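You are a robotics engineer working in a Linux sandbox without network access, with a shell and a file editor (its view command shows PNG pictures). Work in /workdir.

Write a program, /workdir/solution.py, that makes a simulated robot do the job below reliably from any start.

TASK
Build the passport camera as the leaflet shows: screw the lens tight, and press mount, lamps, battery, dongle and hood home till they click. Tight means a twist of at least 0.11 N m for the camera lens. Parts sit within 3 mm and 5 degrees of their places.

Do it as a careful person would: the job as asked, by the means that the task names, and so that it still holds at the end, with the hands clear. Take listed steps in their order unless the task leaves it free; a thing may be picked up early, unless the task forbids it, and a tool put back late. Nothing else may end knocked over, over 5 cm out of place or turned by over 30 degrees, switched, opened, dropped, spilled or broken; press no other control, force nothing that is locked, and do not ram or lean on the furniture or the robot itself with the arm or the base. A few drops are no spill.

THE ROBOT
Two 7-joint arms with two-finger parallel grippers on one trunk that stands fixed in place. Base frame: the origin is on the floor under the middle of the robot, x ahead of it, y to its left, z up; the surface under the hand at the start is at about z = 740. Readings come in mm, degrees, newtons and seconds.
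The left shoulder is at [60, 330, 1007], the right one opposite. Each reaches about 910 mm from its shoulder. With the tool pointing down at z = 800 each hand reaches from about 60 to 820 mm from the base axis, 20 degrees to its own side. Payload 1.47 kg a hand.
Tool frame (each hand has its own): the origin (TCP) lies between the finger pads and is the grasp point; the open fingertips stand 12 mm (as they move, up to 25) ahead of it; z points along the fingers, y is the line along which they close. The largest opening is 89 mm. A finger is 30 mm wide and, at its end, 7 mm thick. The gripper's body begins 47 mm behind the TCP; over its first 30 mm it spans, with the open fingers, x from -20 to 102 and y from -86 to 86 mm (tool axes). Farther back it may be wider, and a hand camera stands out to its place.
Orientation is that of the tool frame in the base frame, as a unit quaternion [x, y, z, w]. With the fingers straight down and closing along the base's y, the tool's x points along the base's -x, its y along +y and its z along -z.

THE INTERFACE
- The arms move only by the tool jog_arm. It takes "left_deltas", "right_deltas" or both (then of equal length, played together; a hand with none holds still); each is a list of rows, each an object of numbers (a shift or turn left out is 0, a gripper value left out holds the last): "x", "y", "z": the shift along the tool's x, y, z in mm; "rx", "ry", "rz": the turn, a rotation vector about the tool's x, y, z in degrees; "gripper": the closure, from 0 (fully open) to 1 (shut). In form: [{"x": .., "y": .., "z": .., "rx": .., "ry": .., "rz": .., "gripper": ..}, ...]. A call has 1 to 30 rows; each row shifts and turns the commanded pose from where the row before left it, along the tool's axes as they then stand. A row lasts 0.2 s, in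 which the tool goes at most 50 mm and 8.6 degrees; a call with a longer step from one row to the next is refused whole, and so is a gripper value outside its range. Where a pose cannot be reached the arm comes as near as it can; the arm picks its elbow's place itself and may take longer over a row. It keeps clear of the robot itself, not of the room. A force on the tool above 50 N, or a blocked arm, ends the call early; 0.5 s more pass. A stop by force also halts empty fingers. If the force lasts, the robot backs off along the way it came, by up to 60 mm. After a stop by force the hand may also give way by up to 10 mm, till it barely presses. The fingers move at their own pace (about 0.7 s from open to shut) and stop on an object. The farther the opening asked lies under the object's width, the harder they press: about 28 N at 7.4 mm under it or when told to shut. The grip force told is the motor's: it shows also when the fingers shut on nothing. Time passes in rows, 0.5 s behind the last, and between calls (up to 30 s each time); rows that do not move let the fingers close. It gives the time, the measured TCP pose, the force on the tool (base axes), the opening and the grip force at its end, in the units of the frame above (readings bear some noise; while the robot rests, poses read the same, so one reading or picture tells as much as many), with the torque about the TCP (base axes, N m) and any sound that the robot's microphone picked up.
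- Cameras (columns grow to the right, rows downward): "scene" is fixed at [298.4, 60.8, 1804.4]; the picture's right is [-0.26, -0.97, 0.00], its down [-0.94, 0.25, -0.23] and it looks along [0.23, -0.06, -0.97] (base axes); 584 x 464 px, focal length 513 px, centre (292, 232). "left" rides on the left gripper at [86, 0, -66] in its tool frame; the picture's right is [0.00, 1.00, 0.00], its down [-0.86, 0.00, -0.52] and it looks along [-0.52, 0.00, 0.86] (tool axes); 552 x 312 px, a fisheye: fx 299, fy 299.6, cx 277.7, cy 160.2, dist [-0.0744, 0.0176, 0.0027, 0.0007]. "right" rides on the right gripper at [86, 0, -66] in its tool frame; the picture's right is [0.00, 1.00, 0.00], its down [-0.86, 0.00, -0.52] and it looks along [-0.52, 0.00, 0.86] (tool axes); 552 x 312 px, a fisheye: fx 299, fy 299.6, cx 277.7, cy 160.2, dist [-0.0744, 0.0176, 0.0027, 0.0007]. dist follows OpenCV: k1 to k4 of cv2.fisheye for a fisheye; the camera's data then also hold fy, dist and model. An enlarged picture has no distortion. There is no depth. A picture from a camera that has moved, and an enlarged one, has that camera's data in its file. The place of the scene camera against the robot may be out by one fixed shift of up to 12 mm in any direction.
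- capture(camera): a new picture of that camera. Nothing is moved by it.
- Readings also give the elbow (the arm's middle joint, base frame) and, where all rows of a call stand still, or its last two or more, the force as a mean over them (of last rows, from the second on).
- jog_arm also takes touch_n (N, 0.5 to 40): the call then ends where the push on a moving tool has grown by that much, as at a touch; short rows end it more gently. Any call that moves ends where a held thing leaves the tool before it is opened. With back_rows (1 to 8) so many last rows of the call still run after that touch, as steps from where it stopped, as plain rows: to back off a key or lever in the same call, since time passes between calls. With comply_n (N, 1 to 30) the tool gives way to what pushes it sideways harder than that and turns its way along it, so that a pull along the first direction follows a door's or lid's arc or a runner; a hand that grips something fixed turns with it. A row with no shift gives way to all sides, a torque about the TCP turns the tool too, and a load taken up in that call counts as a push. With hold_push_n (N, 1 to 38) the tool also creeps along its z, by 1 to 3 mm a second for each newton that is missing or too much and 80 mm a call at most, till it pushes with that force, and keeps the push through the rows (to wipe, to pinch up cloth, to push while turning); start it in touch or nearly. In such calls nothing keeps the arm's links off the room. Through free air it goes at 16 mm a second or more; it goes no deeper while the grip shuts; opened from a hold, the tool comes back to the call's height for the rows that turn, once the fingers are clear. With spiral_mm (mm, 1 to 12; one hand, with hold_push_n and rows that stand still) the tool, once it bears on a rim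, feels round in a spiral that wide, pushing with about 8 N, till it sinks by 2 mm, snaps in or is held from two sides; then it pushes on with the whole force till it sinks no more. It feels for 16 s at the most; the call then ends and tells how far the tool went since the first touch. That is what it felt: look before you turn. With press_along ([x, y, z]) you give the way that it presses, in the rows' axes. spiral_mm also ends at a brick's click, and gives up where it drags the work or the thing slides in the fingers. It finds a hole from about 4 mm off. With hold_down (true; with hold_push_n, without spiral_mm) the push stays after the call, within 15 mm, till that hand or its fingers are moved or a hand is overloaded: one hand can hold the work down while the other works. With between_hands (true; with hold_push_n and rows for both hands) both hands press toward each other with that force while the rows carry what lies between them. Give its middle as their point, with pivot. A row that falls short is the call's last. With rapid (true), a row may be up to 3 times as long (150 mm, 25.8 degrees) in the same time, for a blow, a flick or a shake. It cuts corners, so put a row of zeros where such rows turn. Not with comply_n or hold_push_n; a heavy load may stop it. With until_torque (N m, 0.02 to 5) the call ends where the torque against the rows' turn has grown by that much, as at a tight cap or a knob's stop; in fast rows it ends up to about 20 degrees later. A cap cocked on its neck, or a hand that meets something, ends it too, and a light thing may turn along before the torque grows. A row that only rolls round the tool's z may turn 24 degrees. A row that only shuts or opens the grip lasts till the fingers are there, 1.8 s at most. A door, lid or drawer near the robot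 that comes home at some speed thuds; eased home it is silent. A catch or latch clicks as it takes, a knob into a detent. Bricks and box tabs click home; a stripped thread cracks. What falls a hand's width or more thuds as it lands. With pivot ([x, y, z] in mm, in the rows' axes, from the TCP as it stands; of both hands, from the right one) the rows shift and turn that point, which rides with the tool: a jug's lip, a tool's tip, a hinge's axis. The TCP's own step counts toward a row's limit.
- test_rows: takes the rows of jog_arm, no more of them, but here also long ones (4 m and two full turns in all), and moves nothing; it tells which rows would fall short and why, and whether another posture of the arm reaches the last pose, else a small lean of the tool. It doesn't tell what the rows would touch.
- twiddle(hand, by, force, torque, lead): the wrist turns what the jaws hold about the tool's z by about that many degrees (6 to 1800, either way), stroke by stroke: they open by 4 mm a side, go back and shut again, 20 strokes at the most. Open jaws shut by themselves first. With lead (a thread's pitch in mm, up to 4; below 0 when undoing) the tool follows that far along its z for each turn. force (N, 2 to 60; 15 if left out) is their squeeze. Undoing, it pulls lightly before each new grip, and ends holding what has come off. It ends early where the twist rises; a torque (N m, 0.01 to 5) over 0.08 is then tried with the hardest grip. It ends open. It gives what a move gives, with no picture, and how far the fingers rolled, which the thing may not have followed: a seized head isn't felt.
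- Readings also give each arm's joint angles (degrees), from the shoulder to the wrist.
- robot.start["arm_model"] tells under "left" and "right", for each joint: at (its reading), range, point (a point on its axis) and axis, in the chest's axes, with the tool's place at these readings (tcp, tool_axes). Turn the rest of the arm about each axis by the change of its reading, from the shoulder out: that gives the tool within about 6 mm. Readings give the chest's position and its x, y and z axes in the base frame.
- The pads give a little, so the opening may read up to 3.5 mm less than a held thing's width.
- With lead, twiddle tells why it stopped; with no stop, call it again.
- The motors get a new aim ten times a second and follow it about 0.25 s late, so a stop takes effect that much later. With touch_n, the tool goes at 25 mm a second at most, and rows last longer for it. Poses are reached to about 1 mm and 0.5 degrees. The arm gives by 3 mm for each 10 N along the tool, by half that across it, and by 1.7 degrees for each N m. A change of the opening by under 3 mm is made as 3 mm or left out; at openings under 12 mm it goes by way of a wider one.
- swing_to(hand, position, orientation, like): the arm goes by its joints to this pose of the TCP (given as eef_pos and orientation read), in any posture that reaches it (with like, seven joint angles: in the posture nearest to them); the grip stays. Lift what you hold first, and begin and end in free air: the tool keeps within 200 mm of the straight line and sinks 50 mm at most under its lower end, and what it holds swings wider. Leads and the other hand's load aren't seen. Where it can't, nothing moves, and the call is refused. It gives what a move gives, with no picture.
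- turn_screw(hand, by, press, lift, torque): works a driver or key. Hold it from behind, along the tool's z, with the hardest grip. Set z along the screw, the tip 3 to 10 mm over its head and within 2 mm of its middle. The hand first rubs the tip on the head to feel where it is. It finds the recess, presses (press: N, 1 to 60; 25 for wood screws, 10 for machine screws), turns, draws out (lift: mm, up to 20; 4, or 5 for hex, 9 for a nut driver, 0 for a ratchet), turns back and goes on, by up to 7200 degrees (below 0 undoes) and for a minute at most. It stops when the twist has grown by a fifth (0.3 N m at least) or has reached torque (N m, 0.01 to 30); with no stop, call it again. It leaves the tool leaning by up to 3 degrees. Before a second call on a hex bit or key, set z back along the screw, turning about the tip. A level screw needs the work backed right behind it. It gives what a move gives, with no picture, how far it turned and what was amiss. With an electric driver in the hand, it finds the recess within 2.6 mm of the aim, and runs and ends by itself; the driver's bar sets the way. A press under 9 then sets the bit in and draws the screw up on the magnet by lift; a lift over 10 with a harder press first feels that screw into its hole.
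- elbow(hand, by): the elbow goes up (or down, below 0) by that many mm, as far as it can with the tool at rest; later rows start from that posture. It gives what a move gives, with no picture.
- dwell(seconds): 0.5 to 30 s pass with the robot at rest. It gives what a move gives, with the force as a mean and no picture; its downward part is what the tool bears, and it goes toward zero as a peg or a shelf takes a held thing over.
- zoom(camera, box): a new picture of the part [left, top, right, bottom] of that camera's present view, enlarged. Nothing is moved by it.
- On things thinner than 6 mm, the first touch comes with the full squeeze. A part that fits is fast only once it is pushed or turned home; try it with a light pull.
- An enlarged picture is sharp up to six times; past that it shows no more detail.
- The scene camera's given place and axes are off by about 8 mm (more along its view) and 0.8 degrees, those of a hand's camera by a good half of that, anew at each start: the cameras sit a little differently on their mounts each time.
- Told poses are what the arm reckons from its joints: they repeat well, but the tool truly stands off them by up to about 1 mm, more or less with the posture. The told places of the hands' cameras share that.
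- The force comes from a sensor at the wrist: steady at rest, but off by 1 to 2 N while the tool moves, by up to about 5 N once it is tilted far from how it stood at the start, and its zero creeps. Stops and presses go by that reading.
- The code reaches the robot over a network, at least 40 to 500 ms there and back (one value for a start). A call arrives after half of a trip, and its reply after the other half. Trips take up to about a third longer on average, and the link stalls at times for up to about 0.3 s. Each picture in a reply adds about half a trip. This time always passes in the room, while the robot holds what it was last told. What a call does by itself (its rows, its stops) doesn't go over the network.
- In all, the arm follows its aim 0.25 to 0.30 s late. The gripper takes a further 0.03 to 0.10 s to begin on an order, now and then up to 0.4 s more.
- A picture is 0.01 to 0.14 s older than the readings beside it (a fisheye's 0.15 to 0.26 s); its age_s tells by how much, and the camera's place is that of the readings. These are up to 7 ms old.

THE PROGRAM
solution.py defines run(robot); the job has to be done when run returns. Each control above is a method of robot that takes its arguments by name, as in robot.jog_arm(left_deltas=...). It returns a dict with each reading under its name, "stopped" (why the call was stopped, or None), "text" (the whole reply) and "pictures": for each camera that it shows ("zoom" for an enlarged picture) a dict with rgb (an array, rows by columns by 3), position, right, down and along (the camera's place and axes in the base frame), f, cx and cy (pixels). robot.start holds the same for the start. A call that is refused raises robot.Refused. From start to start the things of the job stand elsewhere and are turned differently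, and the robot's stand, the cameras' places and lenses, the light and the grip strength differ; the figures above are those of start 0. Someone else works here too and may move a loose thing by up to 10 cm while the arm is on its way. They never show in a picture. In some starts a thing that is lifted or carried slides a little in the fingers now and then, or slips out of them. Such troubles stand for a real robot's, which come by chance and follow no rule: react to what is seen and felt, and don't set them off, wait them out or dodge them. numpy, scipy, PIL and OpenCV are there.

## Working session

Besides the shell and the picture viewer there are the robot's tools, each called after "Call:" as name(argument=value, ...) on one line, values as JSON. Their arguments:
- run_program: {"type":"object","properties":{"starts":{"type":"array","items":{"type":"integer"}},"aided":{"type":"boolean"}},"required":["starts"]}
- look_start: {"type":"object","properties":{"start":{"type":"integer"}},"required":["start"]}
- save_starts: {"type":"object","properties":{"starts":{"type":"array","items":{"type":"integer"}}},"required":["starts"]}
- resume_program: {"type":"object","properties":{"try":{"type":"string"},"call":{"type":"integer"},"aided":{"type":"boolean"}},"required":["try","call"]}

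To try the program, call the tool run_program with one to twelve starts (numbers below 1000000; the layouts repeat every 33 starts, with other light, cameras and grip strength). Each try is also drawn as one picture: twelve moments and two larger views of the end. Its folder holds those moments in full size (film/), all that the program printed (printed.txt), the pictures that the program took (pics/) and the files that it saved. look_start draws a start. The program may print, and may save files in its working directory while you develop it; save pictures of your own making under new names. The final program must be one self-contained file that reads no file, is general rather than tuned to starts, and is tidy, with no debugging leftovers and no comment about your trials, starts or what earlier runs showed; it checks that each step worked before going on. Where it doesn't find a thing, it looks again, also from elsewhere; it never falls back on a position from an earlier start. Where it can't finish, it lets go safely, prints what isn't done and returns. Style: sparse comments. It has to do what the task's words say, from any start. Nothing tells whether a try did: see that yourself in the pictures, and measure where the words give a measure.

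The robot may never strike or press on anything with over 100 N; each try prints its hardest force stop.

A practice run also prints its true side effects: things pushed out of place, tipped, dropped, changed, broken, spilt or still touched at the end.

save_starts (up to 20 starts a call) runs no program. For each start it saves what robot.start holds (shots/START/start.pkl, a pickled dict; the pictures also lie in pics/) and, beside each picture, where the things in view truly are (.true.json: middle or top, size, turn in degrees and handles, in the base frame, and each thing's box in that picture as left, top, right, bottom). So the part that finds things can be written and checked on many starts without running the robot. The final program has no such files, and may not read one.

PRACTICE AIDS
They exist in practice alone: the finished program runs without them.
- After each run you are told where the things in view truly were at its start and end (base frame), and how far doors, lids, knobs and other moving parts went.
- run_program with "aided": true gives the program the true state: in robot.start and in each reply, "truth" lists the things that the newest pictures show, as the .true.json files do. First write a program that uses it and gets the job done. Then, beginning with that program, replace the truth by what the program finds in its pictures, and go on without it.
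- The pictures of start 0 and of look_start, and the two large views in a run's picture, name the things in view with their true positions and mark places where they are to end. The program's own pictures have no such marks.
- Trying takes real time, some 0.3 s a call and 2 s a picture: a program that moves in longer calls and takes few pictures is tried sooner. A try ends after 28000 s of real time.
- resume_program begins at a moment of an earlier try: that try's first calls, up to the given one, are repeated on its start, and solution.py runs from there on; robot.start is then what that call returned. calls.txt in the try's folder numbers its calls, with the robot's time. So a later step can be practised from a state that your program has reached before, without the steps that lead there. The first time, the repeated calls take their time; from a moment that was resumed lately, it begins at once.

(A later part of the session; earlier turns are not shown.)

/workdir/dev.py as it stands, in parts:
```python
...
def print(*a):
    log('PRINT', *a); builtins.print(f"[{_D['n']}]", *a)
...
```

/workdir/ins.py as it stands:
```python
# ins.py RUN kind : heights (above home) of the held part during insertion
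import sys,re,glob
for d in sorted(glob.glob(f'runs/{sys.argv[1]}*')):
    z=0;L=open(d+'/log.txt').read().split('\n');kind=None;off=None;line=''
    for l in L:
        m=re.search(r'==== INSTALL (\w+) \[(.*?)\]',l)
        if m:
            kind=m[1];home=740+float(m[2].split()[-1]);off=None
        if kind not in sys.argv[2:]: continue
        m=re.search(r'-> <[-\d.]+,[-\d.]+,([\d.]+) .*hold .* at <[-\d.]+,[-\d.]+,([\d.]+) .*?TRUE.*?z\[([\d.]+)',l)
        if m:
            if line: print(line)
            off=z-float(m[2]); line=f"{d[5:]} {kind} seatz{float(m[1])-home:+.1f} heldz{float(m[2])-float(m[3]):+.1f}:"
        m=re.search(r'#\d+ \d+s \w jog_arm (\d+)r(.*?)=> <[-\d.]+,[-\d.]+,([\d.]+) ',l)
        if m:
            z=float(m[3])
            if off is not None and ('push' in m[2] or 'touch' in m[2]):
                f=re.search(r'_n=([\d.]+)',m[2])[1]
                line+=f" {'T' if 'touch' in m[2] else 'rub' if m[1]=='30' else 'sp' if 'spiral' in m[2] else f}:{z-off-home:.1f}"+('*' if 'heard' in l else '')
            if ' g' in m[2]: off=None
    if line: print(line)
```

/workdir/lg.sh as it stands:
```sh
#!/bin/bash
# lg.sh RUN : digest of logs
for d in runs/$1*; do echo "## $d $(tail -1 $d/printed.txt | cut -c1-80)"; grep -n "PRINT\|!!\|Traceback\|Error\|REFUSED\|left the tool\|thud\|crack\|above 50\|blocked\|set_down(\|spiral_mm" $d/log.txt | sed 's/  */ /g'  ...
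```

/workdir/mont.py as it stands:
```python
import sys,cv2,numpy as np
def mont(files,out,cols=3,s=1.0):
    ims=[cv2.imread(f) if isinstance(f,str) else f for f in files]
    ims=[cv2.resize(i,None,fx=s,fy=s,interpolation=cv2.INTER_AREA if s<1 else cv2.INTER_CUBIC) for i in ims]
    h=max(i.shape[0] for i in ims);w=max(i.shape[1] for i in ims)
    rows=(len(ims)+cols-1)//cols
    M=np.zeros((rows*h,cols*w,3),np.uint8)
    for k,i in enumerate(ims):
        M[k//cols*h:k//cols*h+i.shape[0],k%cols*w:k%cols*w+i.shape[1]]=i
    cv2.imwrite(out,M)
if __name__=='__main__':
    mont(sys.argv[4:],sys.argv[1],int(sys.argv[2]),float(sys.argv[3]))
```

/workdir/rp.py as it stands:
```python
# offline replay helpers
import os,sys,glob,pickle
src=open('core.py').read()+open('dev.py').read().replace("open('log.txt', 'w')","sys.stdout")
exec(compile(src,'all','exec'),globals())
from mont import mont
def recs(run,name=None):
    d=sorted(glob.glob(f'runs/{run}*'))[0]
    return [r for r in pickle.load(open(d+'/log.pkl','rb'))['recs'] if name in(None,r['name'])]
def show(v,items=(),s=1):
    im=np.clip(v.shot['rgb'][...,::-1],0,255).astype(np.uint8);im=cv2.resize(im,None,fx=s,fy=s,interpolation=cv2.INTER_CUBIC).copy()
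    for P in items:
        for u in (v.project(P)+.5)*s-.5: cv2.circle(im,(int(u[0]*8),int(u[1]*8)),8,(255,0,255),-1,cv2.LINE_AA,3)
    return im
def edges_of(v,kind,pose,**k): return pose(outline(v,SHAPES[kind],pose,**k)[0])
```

Call:
run_program(starts=[4,8,10,11], aided=true)

```text
start 4: the program ran to its end; ended at 898 s after 416 calls; force stops 0; side effects: none; picture: runs/019_start4/film.png
truly, at the start (base frame, mm): camera housing middle [473.0, 134.0, 760.0], turned -163.0 degrees; sensor board middle [666.0, 307.0, 756.0], turned -106.0 degrees; lens filter middle [646.0, 191.0, 745.0], turned 96.0 degrees; lens mount middle [532.0, 428.0, 747.0], turned 92.0 degrees; camera lens middle [484.0, 299.0, 762.0], turned -154.0 degrees; lens hood middle [883.0, 397.0, 752.0], turned 170.0 degrees; iris emitter middle [535.0, -79.0, 750.0], turned -134.0 degrees; flash pod middle [545.0, -26.0, 750.0], turned 126.0 degrees; flash pod middle [436.0, -179.0, 750.0], turned -123.0 degrees; flash pod middle [637.0, -192.0, 750.0], turned 81.0 degrees; iris emitter middle [628.0, -94.0, 750.0], turned -42.0 degrees; flash pod middle [746.0, -90.0, 750.0], turned 28.0 degrees; flash pod middle [476.0, -30.0, 750.0], turned 26.0 degrees; flash pod middle [693.0, -7.0, 750.0], turned -96.0 degrees; camera battery middle [667.0, 112.0, 751.0], turned -64.0 degrees; signing dongle middle [593.0, -343.0, 746.0], turned 144.0 degrees
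truly, at the end (base frame, mm): camera housing middle [472.0, 134.0, 760.0], turned -163.0 degrees; sensor board middle [501.0, 143.0, 772.0], turned -163.0 degrees; lens filter middle [501.0, 143.0, 783.0], turned 80.0 degrees; lens mount middle [501.0, 143.0, 777.0], turned 17.0 degrees; camera lens middle [501.0, 143.0, 800.0], turned -166.0 degrees; lens hood middle [501.0, 143.0, 827.0], turned 154.0 degrees; iris emitter middle [444.0, 125.0, 777.0], turned -121.0 degrees; flash pod middle [483.0, 200.0, 777.0], turned 142.0 degrees; flash pod middle [448.0, 171.0, 777.0], turned -93.0 degrees; flash pod middle [519.0, 86.0, 777.0], turned 111.0 degrees; iris emitter middle [558.0, 161.0, 777.0], turned -27.0 degrees; flash pod middle [554.0, 115.0, 777.0], turned 44.0 degrees; flash pod middle [473.0, 90.0, 777.0], turned 41.0 degrees; flash pod middle [529.0, 196.0, 777.0], turned -66.0 degrees; camera battery middle [397.0, 79.0, 777.0], turned -163.0 degrees; signing dongle middle [375.0, 151.0, 788.0], turned -163.0 degrees
[416] The camera is built.
calls 416 time 898.2

start 8: the program ran to its end; ended at 850 s after 429 calls; force stops 0; side effects: none; picture: runs/019_start8/film.png
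truly, at the start (base frame, mm): camera housing middle [433.0, 25.0, 760.0], turned 174.0 degrees; sensor board middle [612.0, 234.0, 756.0], turned -102.0 degrees; lens filter middle [633.0, -136.0, 745.0], turned -33.0 degrees; lens mount middle [612.0, 401.0, 747.0], turned 144.0 degrees; camera lens middle [516.0, 343.0, 762.0], turned 54.0 degrees; lens hood middle [656.0, 148.0, 752.0], turned 5.0 degrees; iris emitter middle [611.0, -255.0, 750.0], turned 102.0 degrees; flash pod middle [430.0, -375.0, 750.0], turned -20.0 degrees; flash pod middle [649.0, -343.0, 750.0], turned -108.0 degrees; flash pod middle [523.0, -336.0, 750.0], turned -11.0 degrees; iris emitter middle [434.0, -160.0, 750.0], turned -107.0 degrees; flash pod middle [657.0, -25.0, 750.0], turned 174.0 degrees; flash pod middle [610.0, -376.0, 750.0], turned 177.0 degrees; flash pod middle [574.0, -122.0, 750.0], turned 14.0 degrees; camera battery middle [708.0, 60.0, 751.0], turned -172.0 degrees; signing dongle middle [816.0, -296.0, 746.0], turned -76.0 degrees
truly, at the end (base frame, mm): camera housing middle [432.0, 25.0, 760.0], turned 173.0 degrees; sensor board middle [462.0, 22.0, 772.0], turned -7.0 degrees; lens filter middle [462.0, 21.0, 783.0], turned -17.0 degrees; lens mount middle [462.0, 21.0, 777.0], turned 175.0 degrees; camera lens middle [462.0, 21.0, 800.0], turned 12.0 degrees; lens hood middle [462.0, 21.0, 827.0], turned -26.0 degrees; iris emitter middle [522.0, 14.0, 777.0], turned 132.0 degrees; flash pod middle [415.0, -16.0, 777.0], turned 24.0 degrees; flash pod middle [499.0, -26.0, 777.0], turned -77.0 degrees; flash pod middle [425.0, 68.0, 777.0], turned 34.0 degrees; iris emitter middle [402.0, 28.0, 777.0], turned -78.0 degrees; flash pod middle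 [509.0, 58.0, 777.0], turned -172.0 degrees; flash pod middle [469.0, 81.0, 777.0], turned -139.0 degrees; flash pod middle [455.0, -38.0, 777.0], turned 28.0 degrees; camera battery middle [341.0, 5.0, 777.0], turned 173.0 degrees; signing dongle middle [350.0, 79.0, 788.0], turned -7.0 degrees
[61] Looking again: the fingers missed the mount
[429] The camera is built.
calls 429 time 850.3

start 10: the program ran to its end; ended at 1069 s after 518 calls; force stops 1, the hardest at 50 N; side effects: none; picture: runs/019_start10/film.png
truly, at the start (base frame, mm): camera housing middle [474.0, 62.0, 760.0], turned -160.0 degrees; sensor board middle [559.0, 300.0, 756.0], turned -126.0 degrees; lens filter middle [658.0, -40.0, 745.0], turned 109.0 degrees; lens mount middle [681.0, 474.0, 747.0], turned 39.0 degrees; camera lens middle [670.0, 110.0, 762.0], turned -84.0 degrees; lens hood middle [693.0, 373.0, 752.0], turned -166.0 degrees; iris emitter middle [503.0, -153.0, 750.0], turned 81.0 degrees; flash pod middle [753.0, 155.0, 750.0], turned 7.0 degrees; flash pod middle [661.0, -86.0, 750.0], turned -134.0 degrees; flash pod middle [743.0, -141.0, 750.0], turned 76.0 degrees; iris emitter middle [641.0, -265.0, 750.0], turned -24.0 degrees; flash pod middle [521.0, -290.0, 750.0], turned 3.0 degrees; flash pod middle [701.0, -280.0, 750.0], turned -112.0 degrees; flash pod middle [551.0, -180.0, 750.0], turned -143.0 degrees; camera battery middle [809.0, -260.0, 751.0], turned -159.0 degrees; signing dongle middle [646.0, -171.0, 746.0], turned -129.0 degrees
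truly, at the end (base frame, mm): camera housing middle [474.0, 62.0, 760.0], turned -160.0 degrees; sensor board middle [502.0, 72.0, 772.0], turned -161.0 degrees; lens filter middle [502.0, 72.0, 783.0], turned 120.0 degrees; lens mount middle [502.0, 72.0, 777.0], turned 20.0 degrees; camera lens middle [502.0, 72.0, 801.0], turned -96.0 degrees; lens hood middle [502.0, 72.0, 827.0], turned 164.0 degrees; iris emitter middle [445.0, 52.0, 777.0], turned 97.0 degrees; flash pod middle [556.0, 46.0, 777.0], turned -8.0 degrees; flash pod middle [482.0, 128.0, 777.0], turned -119.0 degrees; flash pod middle [528.0, 126.0, 777.0], turned 106.0 degrees; iris emitter middle [558.0, 92.0, 777.0], turned 9.0 degrees; flash pod middle [448.0, 98.0, 777.0], turned 48.0 degrees; flash pod middle [522.0, 15.0, 777.0], turned -81.0 degrees; flash pod middle [476.0, 18.0, 777.0], turned -114.0 degrees; camera battery middle [401.0, 4.0, 777.0], turned -161.0 degrees; signing dongle middle [376.0, 74.0, 788.0], turned 19.0 degrees
[61] Looking again: the part slipped out of the fingers
[84] Looking again: the fingers met something over the mount
[103] Looking again: no way to take the mount
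[129] Looking again: the fingers met something over the mount
[213] Looking again: the part slipped out of the fingers
[518] The camera is built.
calls 518 time 1069.3

start 11: the program ran to its end; ended at 1004 s after 489 calls; force stops 0; side effects: none; picture: runs/019_start11/film.png
truly, at the start (base frame, mm): camera housing middle [671.0, 94.0, 760.0], turned -85.0 degrees; sensor board middle [504.0, 276.0, 756.0], turned -60.0 degrees; lens filter middle [676.0, 365.0, 745.0], turned -51.0 degrees; lens mount middle [569.0, 432.0, 747.0], turned 65.0 degrees; camera lens middle [723.0, 492.0, 762.0], turned -39.0 degrees; lens hood middle [483.0, 179.0, 752.0], turned 71.0 degrees; iris emitter middle [555.0, 123.0, 750.0], turned -128.0 degrees; flash pod middle [779.0, -172.0, 750.0], turned -66.0 degrees; flash pod middle [507.0, 30.0, 750.0], turned -12.0 degrees; flash pod middle [736.0, -311.0, 750.0], turned 66.0 degrees; iris emitter middle [625.0, -234.0, 750.0], turned -78.0 degrees; flash pod middle [623.0, -309.0, 750.0], turned -55.0 degrees; flash pod middle [505.0, -71.0, 750.0], turned -28.0 degrees; flash pod middle [389.0, -91.0, 750.0], turned -41.0 degrees; camera battery middle [605.0, -86.0, 751.0], turned 82.0 degrees; signing dongle middle [649.0, -155.0, 746.0], turned 86.0 degrees
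truly, at the end (base frame, mm): camera housing middle [671.0, 94.0, 760.0], turned -85.0 degrees; sensor board middle [668.0, 124.0, 772.0], turned -86.0 degrees; lens filter middle [669.0, 124.0, 783.0], turned -82.0 degrees; lens mount middle [669.0, 124.0, 777.0], turned 96.0 degrees; camera lens middle [669.0, 124.0, 800.0], turned -63.0 degrees; lens hood middle [669.0, 124.0, 827.0], turned 74.0 degrees; iris emitter middle [663.0, 184.0, 777.0], turned -80.0 degrees; flash pod middle [728.0, 129.0, 777.0], turned -50.0 degrees; flash pod middle [707.0, 170.0, 777.0], turned -12.0 degrees; flash pod middle [715.0, 85.0, 777.0], turned 96.0 degrees; iris emitter middle [674.0, 64.0, 777.0], turned -63.0 degrees; flash pod middle [630.0, 78.0, 777.0], turned -28.0 degrees; flash pod middle [623.0, 163.0, 777.0], turned -26.0 degrees; camera battery middle [709.0, 9.0, 777.0], turned 95.0 degrees; signing dongle middle [634.0, 3.0, 788.0], turned 95.0 degrees; board rest middle [482.0, 313.0, 745.0], turned -60.0 degrees
[208] Looking again: the pod does not go into its seat
[381] Looking again: the part slipped out of the fingers
[489] The camera is built.
calls 489 time 1003.8
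```

```bash
cd /workdir && ./lg.sh 019 170 14; for d in runs/019*; do echo -n "${d#runs/}: "; awk '/==== INSTALL/{printf " %s", substr($3,1,3)} /heard/{match($0,/heard: [^|]*/); s=substr($0,RSTART+7,RLENGTH-7); gsub(/ /,"",s); printf "[%s]", s}' $d/log.txt; echo; done; grep -H "DONE dongle" runs/019*/log.txt | cut -c1-120
```

```text
## runs/019_start10 calls 518 time 1069.3
104: !! MOVED lens mount [681.0, 473.0, 747.0] yaw39.0 -> [622.0, 324.0, 753.0] yaw32.0 tilt10
105: #61 98s L jog_arm 20r => <595.9,280.7,817.9 y30 p0> w42.9 F[0.4, 0.1, 0.3] 12 : the held thing left the tool
107: PRINT Looking again: the part slipped out of the fingers
159: PRINT Looking again: the fingers met something over the mount
201: PRINT Looking again: no way to take the mount
261: PRINT Looking again: the fingers met something over the mount
416: !! MOVED iris emitter [503.0, -153.0, 750.0] yaw81.0 -> [594.0, -91.0, 750.0] yaw-6.0 tilt0
417: #213 417s R jog_arm 18r => <586.4,-29.5,825.5 y35 p-0> w11.3 F[0.2, 0.0, 0.0] 13 : the held thing left the tool
419: PRINT Looking again: the part slipped out of the fingers
979: PRINT The camera is built.
## runs/019_start11 calls 489 time 1003.8
358: PRINT Looking again: the pod does not go into its seat
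362: set_down( R <380.0,60.0,740.0 yaw60.0 z1.000>)
688: set_down( R <408.0,-140.0,746.0 yaw90.0 z-0.000>)
689: !! MOVED signing dongle [649.0, -156.0, 746.0] yaw85.0 -> [427.0, -140.0, 746.0] yaw93.0 tilt90
690: #381 710s R jog_arm 14r => <440.5,-139.9,795.7 y-0 p0> w10.8 F[0.3, -0.2, 0.1] 14 : the held thing left the tool
692: PRINT Looking again: the part slipped out of the fingers
870: #487 997s L jog_arm 5r => <667.9,123.2,875.3 y-0 p-0> w39.6 F[0.0, -0.5, 0.1] 3 : the held thing left the tool
878: PRINT The camera is built.
## runs/019_start4 calls 416 time 898.2
678: set_down( L <660.0,240.0,740.0 yaw0.0 z1.000>)
720: PRINT The camera is built.
## runs/019_start8 calls 429 time 850.3
101: !! MOVED lens mount [612.0, 401.0, 747.0] yaw144.0 -> [689.0, 391.0, 747.0] yaw137.0 tilt0
106: PRINT Looking again: the fingers missed the mount
766: #426 842s L jog_arm 5r hold_push_n=2 => <460.6,21.7,863.1 y-30 p0> w40.2 F[0.1, 0.4, 1.0] 5 : the held thing left the tool
775: PRINT The camera is built.
019_start10:  boa mou mou mou mou mou[snap] fil emi emi[snap] pod[snap] pod[snap] pod[snap] pod[snap] pod[snap] pod[snap] emi[snap] bat[snap] don[snap] len hoo[snap]
019_start11:  boa mou[snap] fil pod[snap] pod[snap] pod pod[snap] emi[snap] emi[snap] pod[snap] pod[snap] pod[snap] bat[snap] don don[snap] len hoo[snap]
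019_start4:  boa mou[snap] fil emi[snap] pod[snap] pod[snap] pod[snap] pod[snap] pod[snap] pod[snap] emi[snap] bat[snap] don[snap] len[pop][snap] hoo[snap]
019_start8:  boa mou mou[snap] fil emi[snap] pod[snap] pod[snap] pod[snap] pod[snap] pod[snap] pod[snap] emi[snap] bat[snap] don[snap] len hoo[snap]
runs/019_start10/log.txt: ==== DONE dongle TRUE [376.0, 74.0, 788.0] yaw19.0 tilt2 z[766.0, 810.0] want [375.2  75.1 766
runs/019_start11/log.txt: ==== DONE dongle TRUE [634.0, 3.0, 788.0] yaw95.0 tilt1 z[766.0, 810.0] want [634.5   2.7 766.
runs/019_start4/log.txt: ==== DONE dongle TRUE [376.0, 151.0, 788.0] yaw-163.0 tilt0 z[766.0, 810.0] want [376.9 150.7 7
runs/019_start8/log.txt: ==== DONE dongle TRUE [350.0, 78.0, 788.0] yaw-6.0 tilt4 z[766.0, 811.0] want [350.7  80.2 766.
```

```bash
cd /workdir && awk '/==== INSTALL mount/{c++} /==== INSTALL filter/{c=0} c>=1' runs/019_start10/log.txt | sed 's/  */ /g' | cut -c1-200 | grep -v "fit \|capture\|jog_arm .*10[78][0-9]\.[0-9] y\|park\|empty_h\|SETBACK" | head -64
```

```text
 ==== INSTALL mount [-30. 0. 30.] after call 55
 take( mount<682.6,476.1,740.0 yaw120.0 z1.000> (-30.00 0.00 30))
 choose -> (Plan(4.5 l <682.6,476.1,764.2 y30 p0> w52 o66 -> <502.6,71.6,770.0 yaw19.5 z1.000>) True) 
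 #56 88s L jog_arm 17r g66 => <682.6,476.5,812.7 y30 p-0> w65.9 F[0.1, 0.1, 0.0] 
 examine( L mount<682.6,476.1,740.0 yaw120.0 z1.000>)
 #57 88s L zoom box=(172 57 384 270) => 
 -> None mount<681.5,474.7,739.6 yaw-141.0 z1.000>TRUE [681.0, 474.0, 747.0] yaw39.0 tilt0 z[740.0, 754.0]
 choose -> (Plan(3.7 l <681.5,474.7,763.8 y39 p0> w52 o66 -> <502.6,71.6,770.0 yaw-160.5 z1.000>) True) 
 #58 90s L jog_arm 6r g66 => <682.0,474.5,813.2 y39 p-0> w65.9 F[0.0, 0.2, 0.1] 
 #59 93s L jog_arm 14r touch_n=5 => <681.6,474.2,763.2 y39 p-0> w65.9 F[0.0, 0.2, 0.0] 
 #60 95s L jog_arm 1r g44 => <681.6,474.2,764.3 y39 p-0> w51.9 F[0.2, 0.1, 0.1] 
 -> (Plan(3.7 l <681.5,474.7,763.8 y39 p0> w52 o66 -> <502.6,71.6,770.0 yaw-160.5 z1.000>) True) 
 insert( L <502.6,71.6,770.0 yaw-160.5 z1.000> (-30.00 0.00 30))
 !! MOVED lens mount [681.0, 473.0, 747.0] yaw39.0 -> [622.0, 324.0, 753.0] yaw32.0 tilt10
 #61 98s L jog_arm 20r => <595.9,280.7,817.9 y30 p0> w42.9 F[0.4, 0.1, 0.3] 12 : the held thing left the tool
 PRINT Looking again: the part slipped out of the fingers
 #62 100s L jog_arm 5r => <595.4,280.7,842.6 y30 p0> w44.9 F[-0.1, 0.1, 0.0] 
 prepare()
 survey()
 #70 115s L jog_arm 24r => <329.9,529.6,959.2 y30 p0> w88.9 F[0.2, -0.1, 0.0] 
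 -> None housing <474.1,62.8,740.0 yaw-160.5 z1.000> loose hoo(693,370):0.75 emi(644,-264):0.69 emi(502,-152):0.67 don(638,-164):0.67 mou(623,324):0.55 bat(810,-260):0.48 fil(659,-38):0.45 len(671,111
 ==== INSTALL mount [-30. 0. 30.] after call 77
 take( mount<622.9,324.0,740.0 yaw30.0 z1.000> (-30.00 0.00 30))
 choose -> (Plan(14.3 l <621.9,325.7,768.7 y-60 p38> w52 o59 -> <440.0,360.0,740.0 yaw60.0 z1.000>) False) 
 #78 139s R jog_arm 24r => <330.2,-530.7,960.1 y-30 p0> w88.9 F[-0.1, 0.1, -0.1] 
 #79 144s L jog_arm 23r g59 => <621.4,325.2,818.1 y-60 p38> w58.9 F[0.3, 0.2, -0.1] J[ 109 -54 -114 120 -23 25 -61] 
 examine( L mount<622.9,324.0,740.0 yaw30.0 z1.000>)
 #80 144s L zoom box=(183 141 370 312) => 
 -> None mount<621.4,324.0,740.0 yaw29.6 z1.000>TRUE [622.0, 324.0, 753.0] yaw32.0 tilt10 z[740.0, 766.0]
 choose -> (Plan(6.6 l <621.2,323.9,765.9 y30 p-7> w52 o66 -> <502.3,72.8,770.0 yaw19.5 z1.000>) True) 
 #81 149s L jog_arm 19r g66 => <621.1,323.6,815.6 y29 p-7> w65.9 F[0.1, 0.2, -0.1] J[ 149 -38 -143 97 -21 59 43] 
 examine( L mount<621.4,324.0,740.0 yaw29.6 z1.000>)
 #82 149s L zoom box=(169 38 385 254) => 
 -> None mount<618.9,322.8,740.0 yaw32.2 z1.000>TRUE [622.0, 324.0, 753.0] yaw32.0 tilt10 z[740.0, 766.0]
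 choose -> (Plan(5.4 l <618.7,322.7,765.8 y32 p-7> w52 o66 -> <502.3,72.8,770.0 yaw19.5 z1.000>) True) 
 #83 150s L jog_arm 2r g66 => <617.8,322.7,815.6 y32 p-7> w65.9 F[0.1, 0.2, -0.1] J[ 149 -37 -143 98 -21 58 45] 
 #84 153s L jog_arm 14r touch_n=5 => <619.8,322.8,770.5 y32 p-7> w65.9 F[0.0, 0.2, 1.4] J[ 148 -43 -143 98 -26 55 48] 14 : TOUCH
 PRINT Looking again: the fingers met something over the mount
 #85 155s L jog_arm 5r => <620.4,322.6,795.1 y32 p-7> w65.9 F[0.1, 0.1, -0.2] J[ 147 -41 -141 98 -25 57 48] 
 prepare()
 survey()
 #88 165s L swing_to position=(355.00 290.00 1080.00) => <354.8,290.2,1080.3 y-0 p31> w88.9 F[0.1, 0.0, 0.0] J[ 29 -64 -11 154 -23 62 28] 
 -> None housing <474.7,62.3,740.0 yaw-160.6 z1.000> loose hoo(694,374):0.84 mou(624,326):0.68 emi(639,-263):0.68 don(639,-165):0.61 emi(502,-150):0.60 fil(816,-248):0.47 pod(701,-278):0.91 len(672,11
 ==== INSTALL mount [-30. 0. 30.] after call 101
 take( mount<624.0,325.6,740.0 yaw120.0 z1.000> (-30.00 0.00 30))
 choose -> (None True) 
 #102 190s L jog_arm 18r g40 => <623.8,325.0,832.0 y-0 p0> w40.2 F[0.2, 0.1, 0.0] 
 examine( L mount<624.0,325.6,740.0 yaw120.0 z1.000>)
 #103 190s L zoom box=(180 49 373 242) => 
 -> None mount<622.2,323.3,740.0 yaw30.3 z1.000>TRUE [623.0, 324.0, 753.0] yaw32.0 tilt10 z[740.0, 766.0]
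 choose -> (None True) 
 choose -> (None True) 
 PRINT Looking again: no way to take the mount
 #104 192s L jog_arm 5r => <623.6,325.2,857.8 y-0 p0> w40.2 F[0.2, 0.1, -0.1] 
 prepare()
 survey()
 #106 198s L swing_to position=(390.00 110.00 1080.00) => <390.0,109.7,1080.1 y-0 p31> w88.9 F[0.0, 0.1, 0.1] J[ 18 -37 20 140 -8 51 40] 
 #113 210s L jog_arm 25r => <329.7,529.8,960.2 y30 p-0> w88.9 F[0.2, 0.2, 0.0] 
 -> None housing <473.8,62.8,740.0 yaw-160.5 z1.000> loose hoo(695,374):0.79 emi(503,-149):0.72 don(638,-164):0.70 emi(641,-266):0.68 mou(624,327):0.55 bat(808,-259):0.47 fil(658,-38):0.43 len(671,110
 ==== INSTALL mount [-30. 0. 30.] after call 120
 take( mount<624.0,327.2,740.0 yaw30.0 z1.000> (-30.00 0.00 30))
 choose -> (None True) 
 #121 230s R jog_arm 25r => <329.5,-529.6,959.7 y-30 p0> w88.9 F[-0.1, 0.0, -0.2] 
 #122 234s L jog_arm 20r g40 => <634.6,324.0,834.4 y-15 p7> w40.6 F[0.1, 0.1, 0.1] 
```

```bash
cd /workdir && sed -n 285,357p runs/019_start11/log.txt | sed 's/  */ /g' | cut -c1-190 | grep -v "zoom\|sight(" | head -44; python ins.py 019_start11 pod | sed -n 3,7p
```

```text
 #161 293s R jog_arm 3r => <702.7,166.4,828.3 y45 p39> w18.8 F[0.2, -0.1, -0.1] 
 fit pod moved [0.3 0.3 0.5] turn [ 0.4 -0.4 0. ] share 0.60
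 fit pod moved [0.3 0.3 0.7] turn [ 0.5 -0.5 0. ] share 0.63
 fit pod moved [0.3 0.3 1. ] turn [ 0.3 -0.3 0. ] share 0.63
 fit housing moved [ 0.1 0.2 -0.4] turn [-0. 0. -0.] share 0.95
 -> <707.3,170.4,765.6 yaw45.3 z1.000> hold <-18.3,0.0,32.0 y0 p38> at <706.7,170.4,791.9 yaw45.3 z1.000> TRUE [706.0, 170.0, 799.0] yaw-11.0 tilt2 z[789.0, 810.0] housing <671.2,94.6,740.0 
 #163 294s R jog_arm 2r => <703.1,166.8,814.6 y45 p38> w18.8 F[0.0, 0.2, -0.1] 
 #164 297s R jog_arm 12r touch_n=4.00 => <703.8,166.7,806.8 y45 p38> w18.8 F[0.7, 0.5, 0.8] 10 : TOUCH
 #165 298s R jog_arm 5r hold_push_n=5 => <703.7,166.6,806.7 y45 p38> w18.8 F[1.1, 0.7, 4.5] 
 #166 300s R jog_arm 5r hold_push_n=4 => <703.7,166.5,806.7 y45 p38> w18.8 F[1.4, 1.0, 3.6] 
 #167 307s R jog_arm 30r hold_push_n=4 => <703.8,166.7,806.7 y45 p38> w18.8 F[0.4, 0.0, 4.5] 
 #168 308s R jog_arm 5r hold_push_n=8 => <703.5,166.6,806.6 y45 p38> w18.8 F[0.9, 0.2, 7.7] 
 #169 310s R jog_arm 5r hold_push_n=14 => <704.1,166.7,806.3 y45 p39> w18.8 F[-0.3, -0.7, 13.5] 
 #170 312s R jog_arm 5r hold_push_n=20 => <703.7,166.6,806.2 y45 p40> w18.8 F[-0.3, -0.2, 19.6] 
 #171 314s R jog_arm 5r hold_push_n=2 => <703.5,166.5,806.5 y45 p38> w18.8 F[3.2, 2.1, 3.4] 
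 enclosed(R)
 #172 315s R jog_arm 2r => <703.7,166.5,806.6 y45 p38> w18.8 F[2.8, 2.0, 1.0] 
 #173 316s R jog_arm 3r => <703.9,166.3,806.6 y45 p38> w18.8 F[2.2, 3.0, 0.9] 
 #174 317s R jog_arm 3r => <703.6,166.5,806.6 y45 p38> w18.8 F[5.5, 2.2, 0.6] 
 #175 318s R jog_arm 3r => <703.6,166.4,806.6 y45 p38> w18.8 F[5.3, 3.7, 0.4] 
 -> False 
 #176 320s R jog_arm 2r => <702.5,165.8,815.0 y45 p38> w18.8 F[0.3, 0.1, -0.3] 
 #177 321s R jog_arm 3r => <703.6,166.1,828.5 y45 p38> w18.8 F[0.0, 0.1, -0.2] 
 fit pod moved [0.1 0.2 0.4] turn [ 0.4 -0.4 -0. ] share 0.60
 fit pod moved [0.2 0.2 0.6] turn [ 0.5 -0.5 -0. ] share 0.60
 fit pod moved [0.2 0.3 0.7] turn [ 0.4 -0.4 -0. ] share 0.60
 fit housing moved [ 0.1 -0.1 -0.6] turn [-0. 0. 0.] share 0.96
 -> <707.4,170.3,765.4 yaw45.3 z1.000> hold <-17.9,-0.0,31.8 y0 p37> at <707.3,170.0,792.4 yaw45.3 z1.000> TRUE [707.0, 169.0, 800.0] yaw-11.0 tilt3 z[789.0, 811.0] housing <671.3,94.5,740.0
 #179 322s R jog_arm 2r => <703.8,166.2,815.2 y45 p37> w18.8 F[0.2, 0.1, 0.0] 
 #180 325s R jog_arm 12r touch_n=4.00 => <704.1,166.6,806.9 y45 p37> w18.8 F[0.0, 0.0, 0.9] 9 : TOUCH
 #181 326s R jog_arm 5r hold_push_n=5 => <703.7,166.4,806.7 y45 p38> w18.8 F[-0.1, -0.1, 4.9] 
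 #182 328s R jog_arm 5r hold_push_n=4 => <703.7,166.5,806.8 y45 p38> w18.8 F[0.0, 0.1, 4.2] 
 #183 335s R jog_arm 30r hold_push_n=4 => <703.7,166.4,806.8 y45 p38> w18.8 F[1.0, 1.0, 3.2] 
 #184 336s R jog_arm 5r hold_push_n=8 => <703.7,166.4,806.7 y45 p38> w18.8 F[0.0, 0.2, 7.5] 
 #185 338s R jog_arm 5r hold_push_n=14 => <704.0,166.6,806.3 y45 p38> w18.8 F[-0.6, 0.4, 13.3] 
 #186 340s R jog_arm 5r hold_push_n=20 => <703.9,166.6,806.1 y45 p39> w18.8 F[-0.8, -0.4, 19.7] 
 #187 342s R jog_arm 5r hold_push_n=2 => <703.8,166.5,806.4 y45 p38> w18.8 F[1.4, 1.0, 4.4] 
 enclosed(R)
 #188 343s R jog_arm 2r => <703.8,166.6,806.5 y45 p38> w18.8 F[2.3, 1.7, 1.0] 
 #189 344s R jog_arm 3r => <703.9,166.3,806.5 y45 p38> w18.8 F[1.8, 3.1, 0.9] 
 #190 345s R jog_arm 3r => <703.6,166.6,806.5 y45 p38> w18.8 F[4.7, 1.8, 0.5] 
 #191 346s R jog_arm 3r => <703.7,166.6,806.5 y45 p38> w18.8 F[2.5, 1.6, 0.9] 
 -> False 
 #192 348s R jog_arm 2r => <702.6,165.8,814.8 y45 p37> w18.8 F[0.1, 0.1, -0.2] 
019_start11 pod seatz-0.5 heldz+2.1: T:3.7 5:3.6 4:3.6 rub:3.6 8:3.5 14:3.4 20:3.2 2:3.5
019_start11 pod seatz-0.4 heldz+2.9: T:4.4 5:4.3 4:4.3 rub:4.3 8:4.2 14:3.9 20:3.8 2:4.1
019_start11 pod seatz-0.6 heldz+3.4: T:4.8 5:4.6 4:4.7 rub:4.7 8:4.6 14:4.2 20:4.0 2:4.3
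019_start11 pod seatz-0.5 heldz+3.2: T:4.5 5:4.4 4:4.5 rub:4.3 8:4.3 14:4.1 20:4.0 2:4.4 T:-15.7 T:-20.5
019_start11 pod seatz-0.3 heldz+0.2: T:1.9 5:1.8 8:1.7 14:1.5 20:0.5* 2:0.6
```

```bash
cd /workdir && awk '/==== INSTALL dongle/{c++} /==== INSTALL lens/{c=0} c>=1' runs/019_start8/log.txt | sed 's/  */ /g' | cut -c1-200 | tail -25; python - <<'EOF'
exec(open('rp.py').read())
for d in sorted(glob.glob('runs/019*')):
    for r in recs(d[5:],'press'):
        if r['args'][0]=='dongle':
            f=lambda T:[(t['centre'],t['yaw'],t['tilt']) for t in T if 'dongle' in t['name']]
            builtins.print(d,f(r['truth']),f(r['truth_after']))
EOF
```

```text
 #341 610s R jog_arm 14r touch_n=5 => <797.4,-302.8,768.6 y13 p52> w32.9 F[0.8, 2.7, -1.6] 
 #342 611s R jog_arm 1r g11 => <797.4,-302.9,768.8 y13 p52> w19.2 F[0.9, 2.7, -1.5] 
 -> (Plan(5.4 r <797.0,-302.5,768.9 y13 p52> w18.6 o33 -> <350.2,78.7,766.0 yaw-6.6 z1.000>) True) 
 insert( R <350.2,78.7,766.0 yaw-6.6 z1.000> (88.00 -45.00 26))
 #343 617s R jog_arm 26r => <353.0,101.8,834.4 y83 p-38> w19.2 F[0.5, -0.2, 0.1] 
 sight( R (88.00 -45.00 26))
 #344 617s R zoom box=(130 29 400 298) => 
 fit dongle moved [-0. 0. -0.] turn [-0. 0. 0.] share 0.38
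 fit dongle moved [-0.1 0.5 -0. ] turn [-0.4 0. -0. ] share 0.43
 fit dongle moved [ 0.3 2.4 -0.1] turn [-1.4 0.2 -0. ] share 0.52
 fit housing moved [ 0.3 2. -0.9] turn [-0. -0. -0.7] share 0.60
 fit housing moved [ 0.5 1.4 -1.7] turn [ 0. -0. -0.] share 0.82
 -> <350.7,80.2,764.3 yaw-6.6 z1.000> hold <10.1,0.1,46.0 y90 p0> at <350.8,81.6,791.9 yaw-6.7 z1.000> TRUE [350.0, 78.0, 816.0] yaw-6.0 tilt1 z[794.0, 838.0] housing <432.9,25.4,740.0 yaw173.4 z1.000
 #345 618s R jog_arm 2r => <353.4,99.7,824.2 y83 p-36> w19.2 F[0.5, -0.2, 0.0] 
 #346 621s R jog_arm 14r touch_n=4.00 => <353.7,99.8,816.3 y83 p-36> w19.2 F[0.4, -0.2, 0.6] 8 : TOUCH
 #347 622s R jog_arm 5r hold_push_n=5 => <353.6,99.9,816.2 y83 p-37> w19.2 F[0.0, -1.1, 4.7] 
 #348 624s R jog_arm 5r hold_push_n=4 => <353.6,99.9,816.2 y83 p-37> w19.2 F[0.0, -0.8, 4.5] 
 #349 630s R jog_arm 30r hold_push_n=4 => <352.6,100.2,813.8 y83 p-36> w19.2 F[1.6, 0.6, 2.8] 
 #350 632s R jog_arm 5r hold_push_n=8 => <352.9,100.6,813.1 y83 p-36> w19.2 F[0.1, 0.1, 7.5] 
 #351 634s R jog_arm 5r hold_push_n=14 => <352.7,100.6,811.6 y83 p-37> w19.2 F[1.2, -0.1, 13.7] 
 #352 635s R jog_arm 5r hold_push_n=20 => <352.6,100.9,807.2 y83 p-37> w19.2 F[1.2, 0.3, 19.1] heard: snap
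 #353 637s R jog_arm 5r hold_push_n=2 => <352.7,100.7,807.3 y83 p-36> w19.2 F[0.1, 2.3, 2.2] 
 #354 638s R jog_arm 1r g26 => <353.2,98.8,806.7 y83 p-36> w25.9 F[0.4, 0.0, 0.0] 
 #355 640s R jog_arm 6r => <352.8,99.2,853.0 y83 p-36> w25.9 F[0.6, -0.2, -0.1] 
 ==== DONE dongle TRUE [350.0, 78.0, 788.0] yaw-6.0 tilt4 z[766.0, 811.0] want [350.7 80.2 766. ] TRUE [433.0, 25.0, 760.0] yaw174.0 tilt0 z[740.0, 781.0]
runs/019_start10 [([376.0, 74.0, 792.0], 19.0, 3)] [([376.0, 74.0, 788.0], 19.0, 2)]
runs/019_start4 [([376.0, 151.0, 792.0], -163.0, 0)] [([376.0, 151.0, 788.0], -163.0, 0)]
```

```bash
cd /workdir && ls && wc -l src/* && cat build.sh ed.py && cat src/p1*
```

```text
build.sh
col.py
colours.pkl
core.py
dev.py
dv.py
e1.py
ed.py
f1.py
f2.py
ins.py
lay.py
lg.sh
mkres.py
mont.py
pics
rect.py
rp.py
runs
sh.py
shots
solution.py
src
start0
t1.py
t10.py
t11.py
t12.py
t13.py
t14.py
t2.py
t3.py
t4.py
t5.py
t6.py
t7.py
t8.py
t9.py
v
x1.npy
x_base.py
x_fit.py
   78 src/p1_base.py
  155 src/p2_shapes.py
  272 src/p3_vision.py
  241 src/p4_world.py
  231 src/p5_plan.py
  192 src/p6_arm.py
  381 src/p7_task.py
 1550 total
#!/bin/bash
# build.sh [dev file]: concatenates src/p*.py (+ optional dev tail)
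cat src/p[0-9]*.py > core.py
if [ -n "$1" ]; then cat core.py "$@" > solution.py; else cp core.py solution.py; fi
def sub(f,a,b,n=1):
    import glob
    f=glob.glob(f'/workdir/src/{f}*')[0] if not f.endswith('.py') else f
    s=open(f).read()
    assert s.count(a)>=1,(f,a[:60])
    assert n==0 or s.count(a)==n,(f,a[:60],s.count(a))
    open(f,'w').write(s.replace(a,b))
"""Builds the passport camera: finds each part with the hand cameras, plans a grip that
reaches both the part and its seat, aims by sight and presses or screws the part home."""
import re
from collections import Counter, namedtuple
from copy import copy
from functools import lru_cache
from itertools import product

import cv2
import numpy as np
from scipy.spatial.transform import Rotation

TABLE = 740.0
UP = np.array([0.0, 0.0, 1.0])
FLAT = 1 - UP
HANDS = ("left", "right")
SIDE = {"left": 1, "right": -1}
OPEN = 88.8


class Setback(Exception):
    """A step did not work; the part has to be found and taken anew."""


def rot(x=0.0, y=0.0, z=0.0):
    return Rotation.from_rotvec([x, y, z], degrees=True).as_matrix()


def rotvec(R):
    return Rotation.from_matrix(R).as_rotvec(degrees=True)


def norm(v):
    return np.linalg.norm(v, axis=-1)


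def wrap(angle):
    return (angle + 180) % 360 - 180


def bearing(v):
    return np.degrees(np.arctan2(v[1], v[0]))


class Pose(namedtuple("Pose", "p R")):
    def __matmul__(self, other):
        return Pose(self.p + self.R @ other.p, self.R @ other.R)

    def __call__(self, points):
        return np.asarray(points, float) @ self.R.T + self.p

    def inv(self):
        return Pose(-self.R.T @ self.p, self.R.T)

    def moved(self, shift):
        return Pose(self.p + shift, self.R)

    def turned(self, R):
        return Pose(self.p, R @ self.R)


def at(x, y, z, yaw=0.0):
    return Pose(np.array([x, y, z], float), rot(z=yaw))


def pointing(yaw, pitch=0.0):
    """Tool axes: fingers down, camera toward yaw, fingers swung toward the camera by pitch."""
    (cy, cp), (sy, sp) = np.cos(np.radians([yaw, pitch])), np.sin(np.radians([yaw, pitch]))
    return np.array([[cy * cp, sy, cy * sp], [sy * cp, -cy, sy * sp], [sp, 0, -cp]])


def yaw_pitch(R):
    return bearing(R[:, 1]) + 90, np.degrees(np.arctan2(R[2, 0], -R[2, 2]))


def tip(width):
    """How far the fingertips stand ahead of the TCP."""
    return np.sqrt(56 ** 2 - (width / 2 - 8.5) ** 2) - 30.8
```

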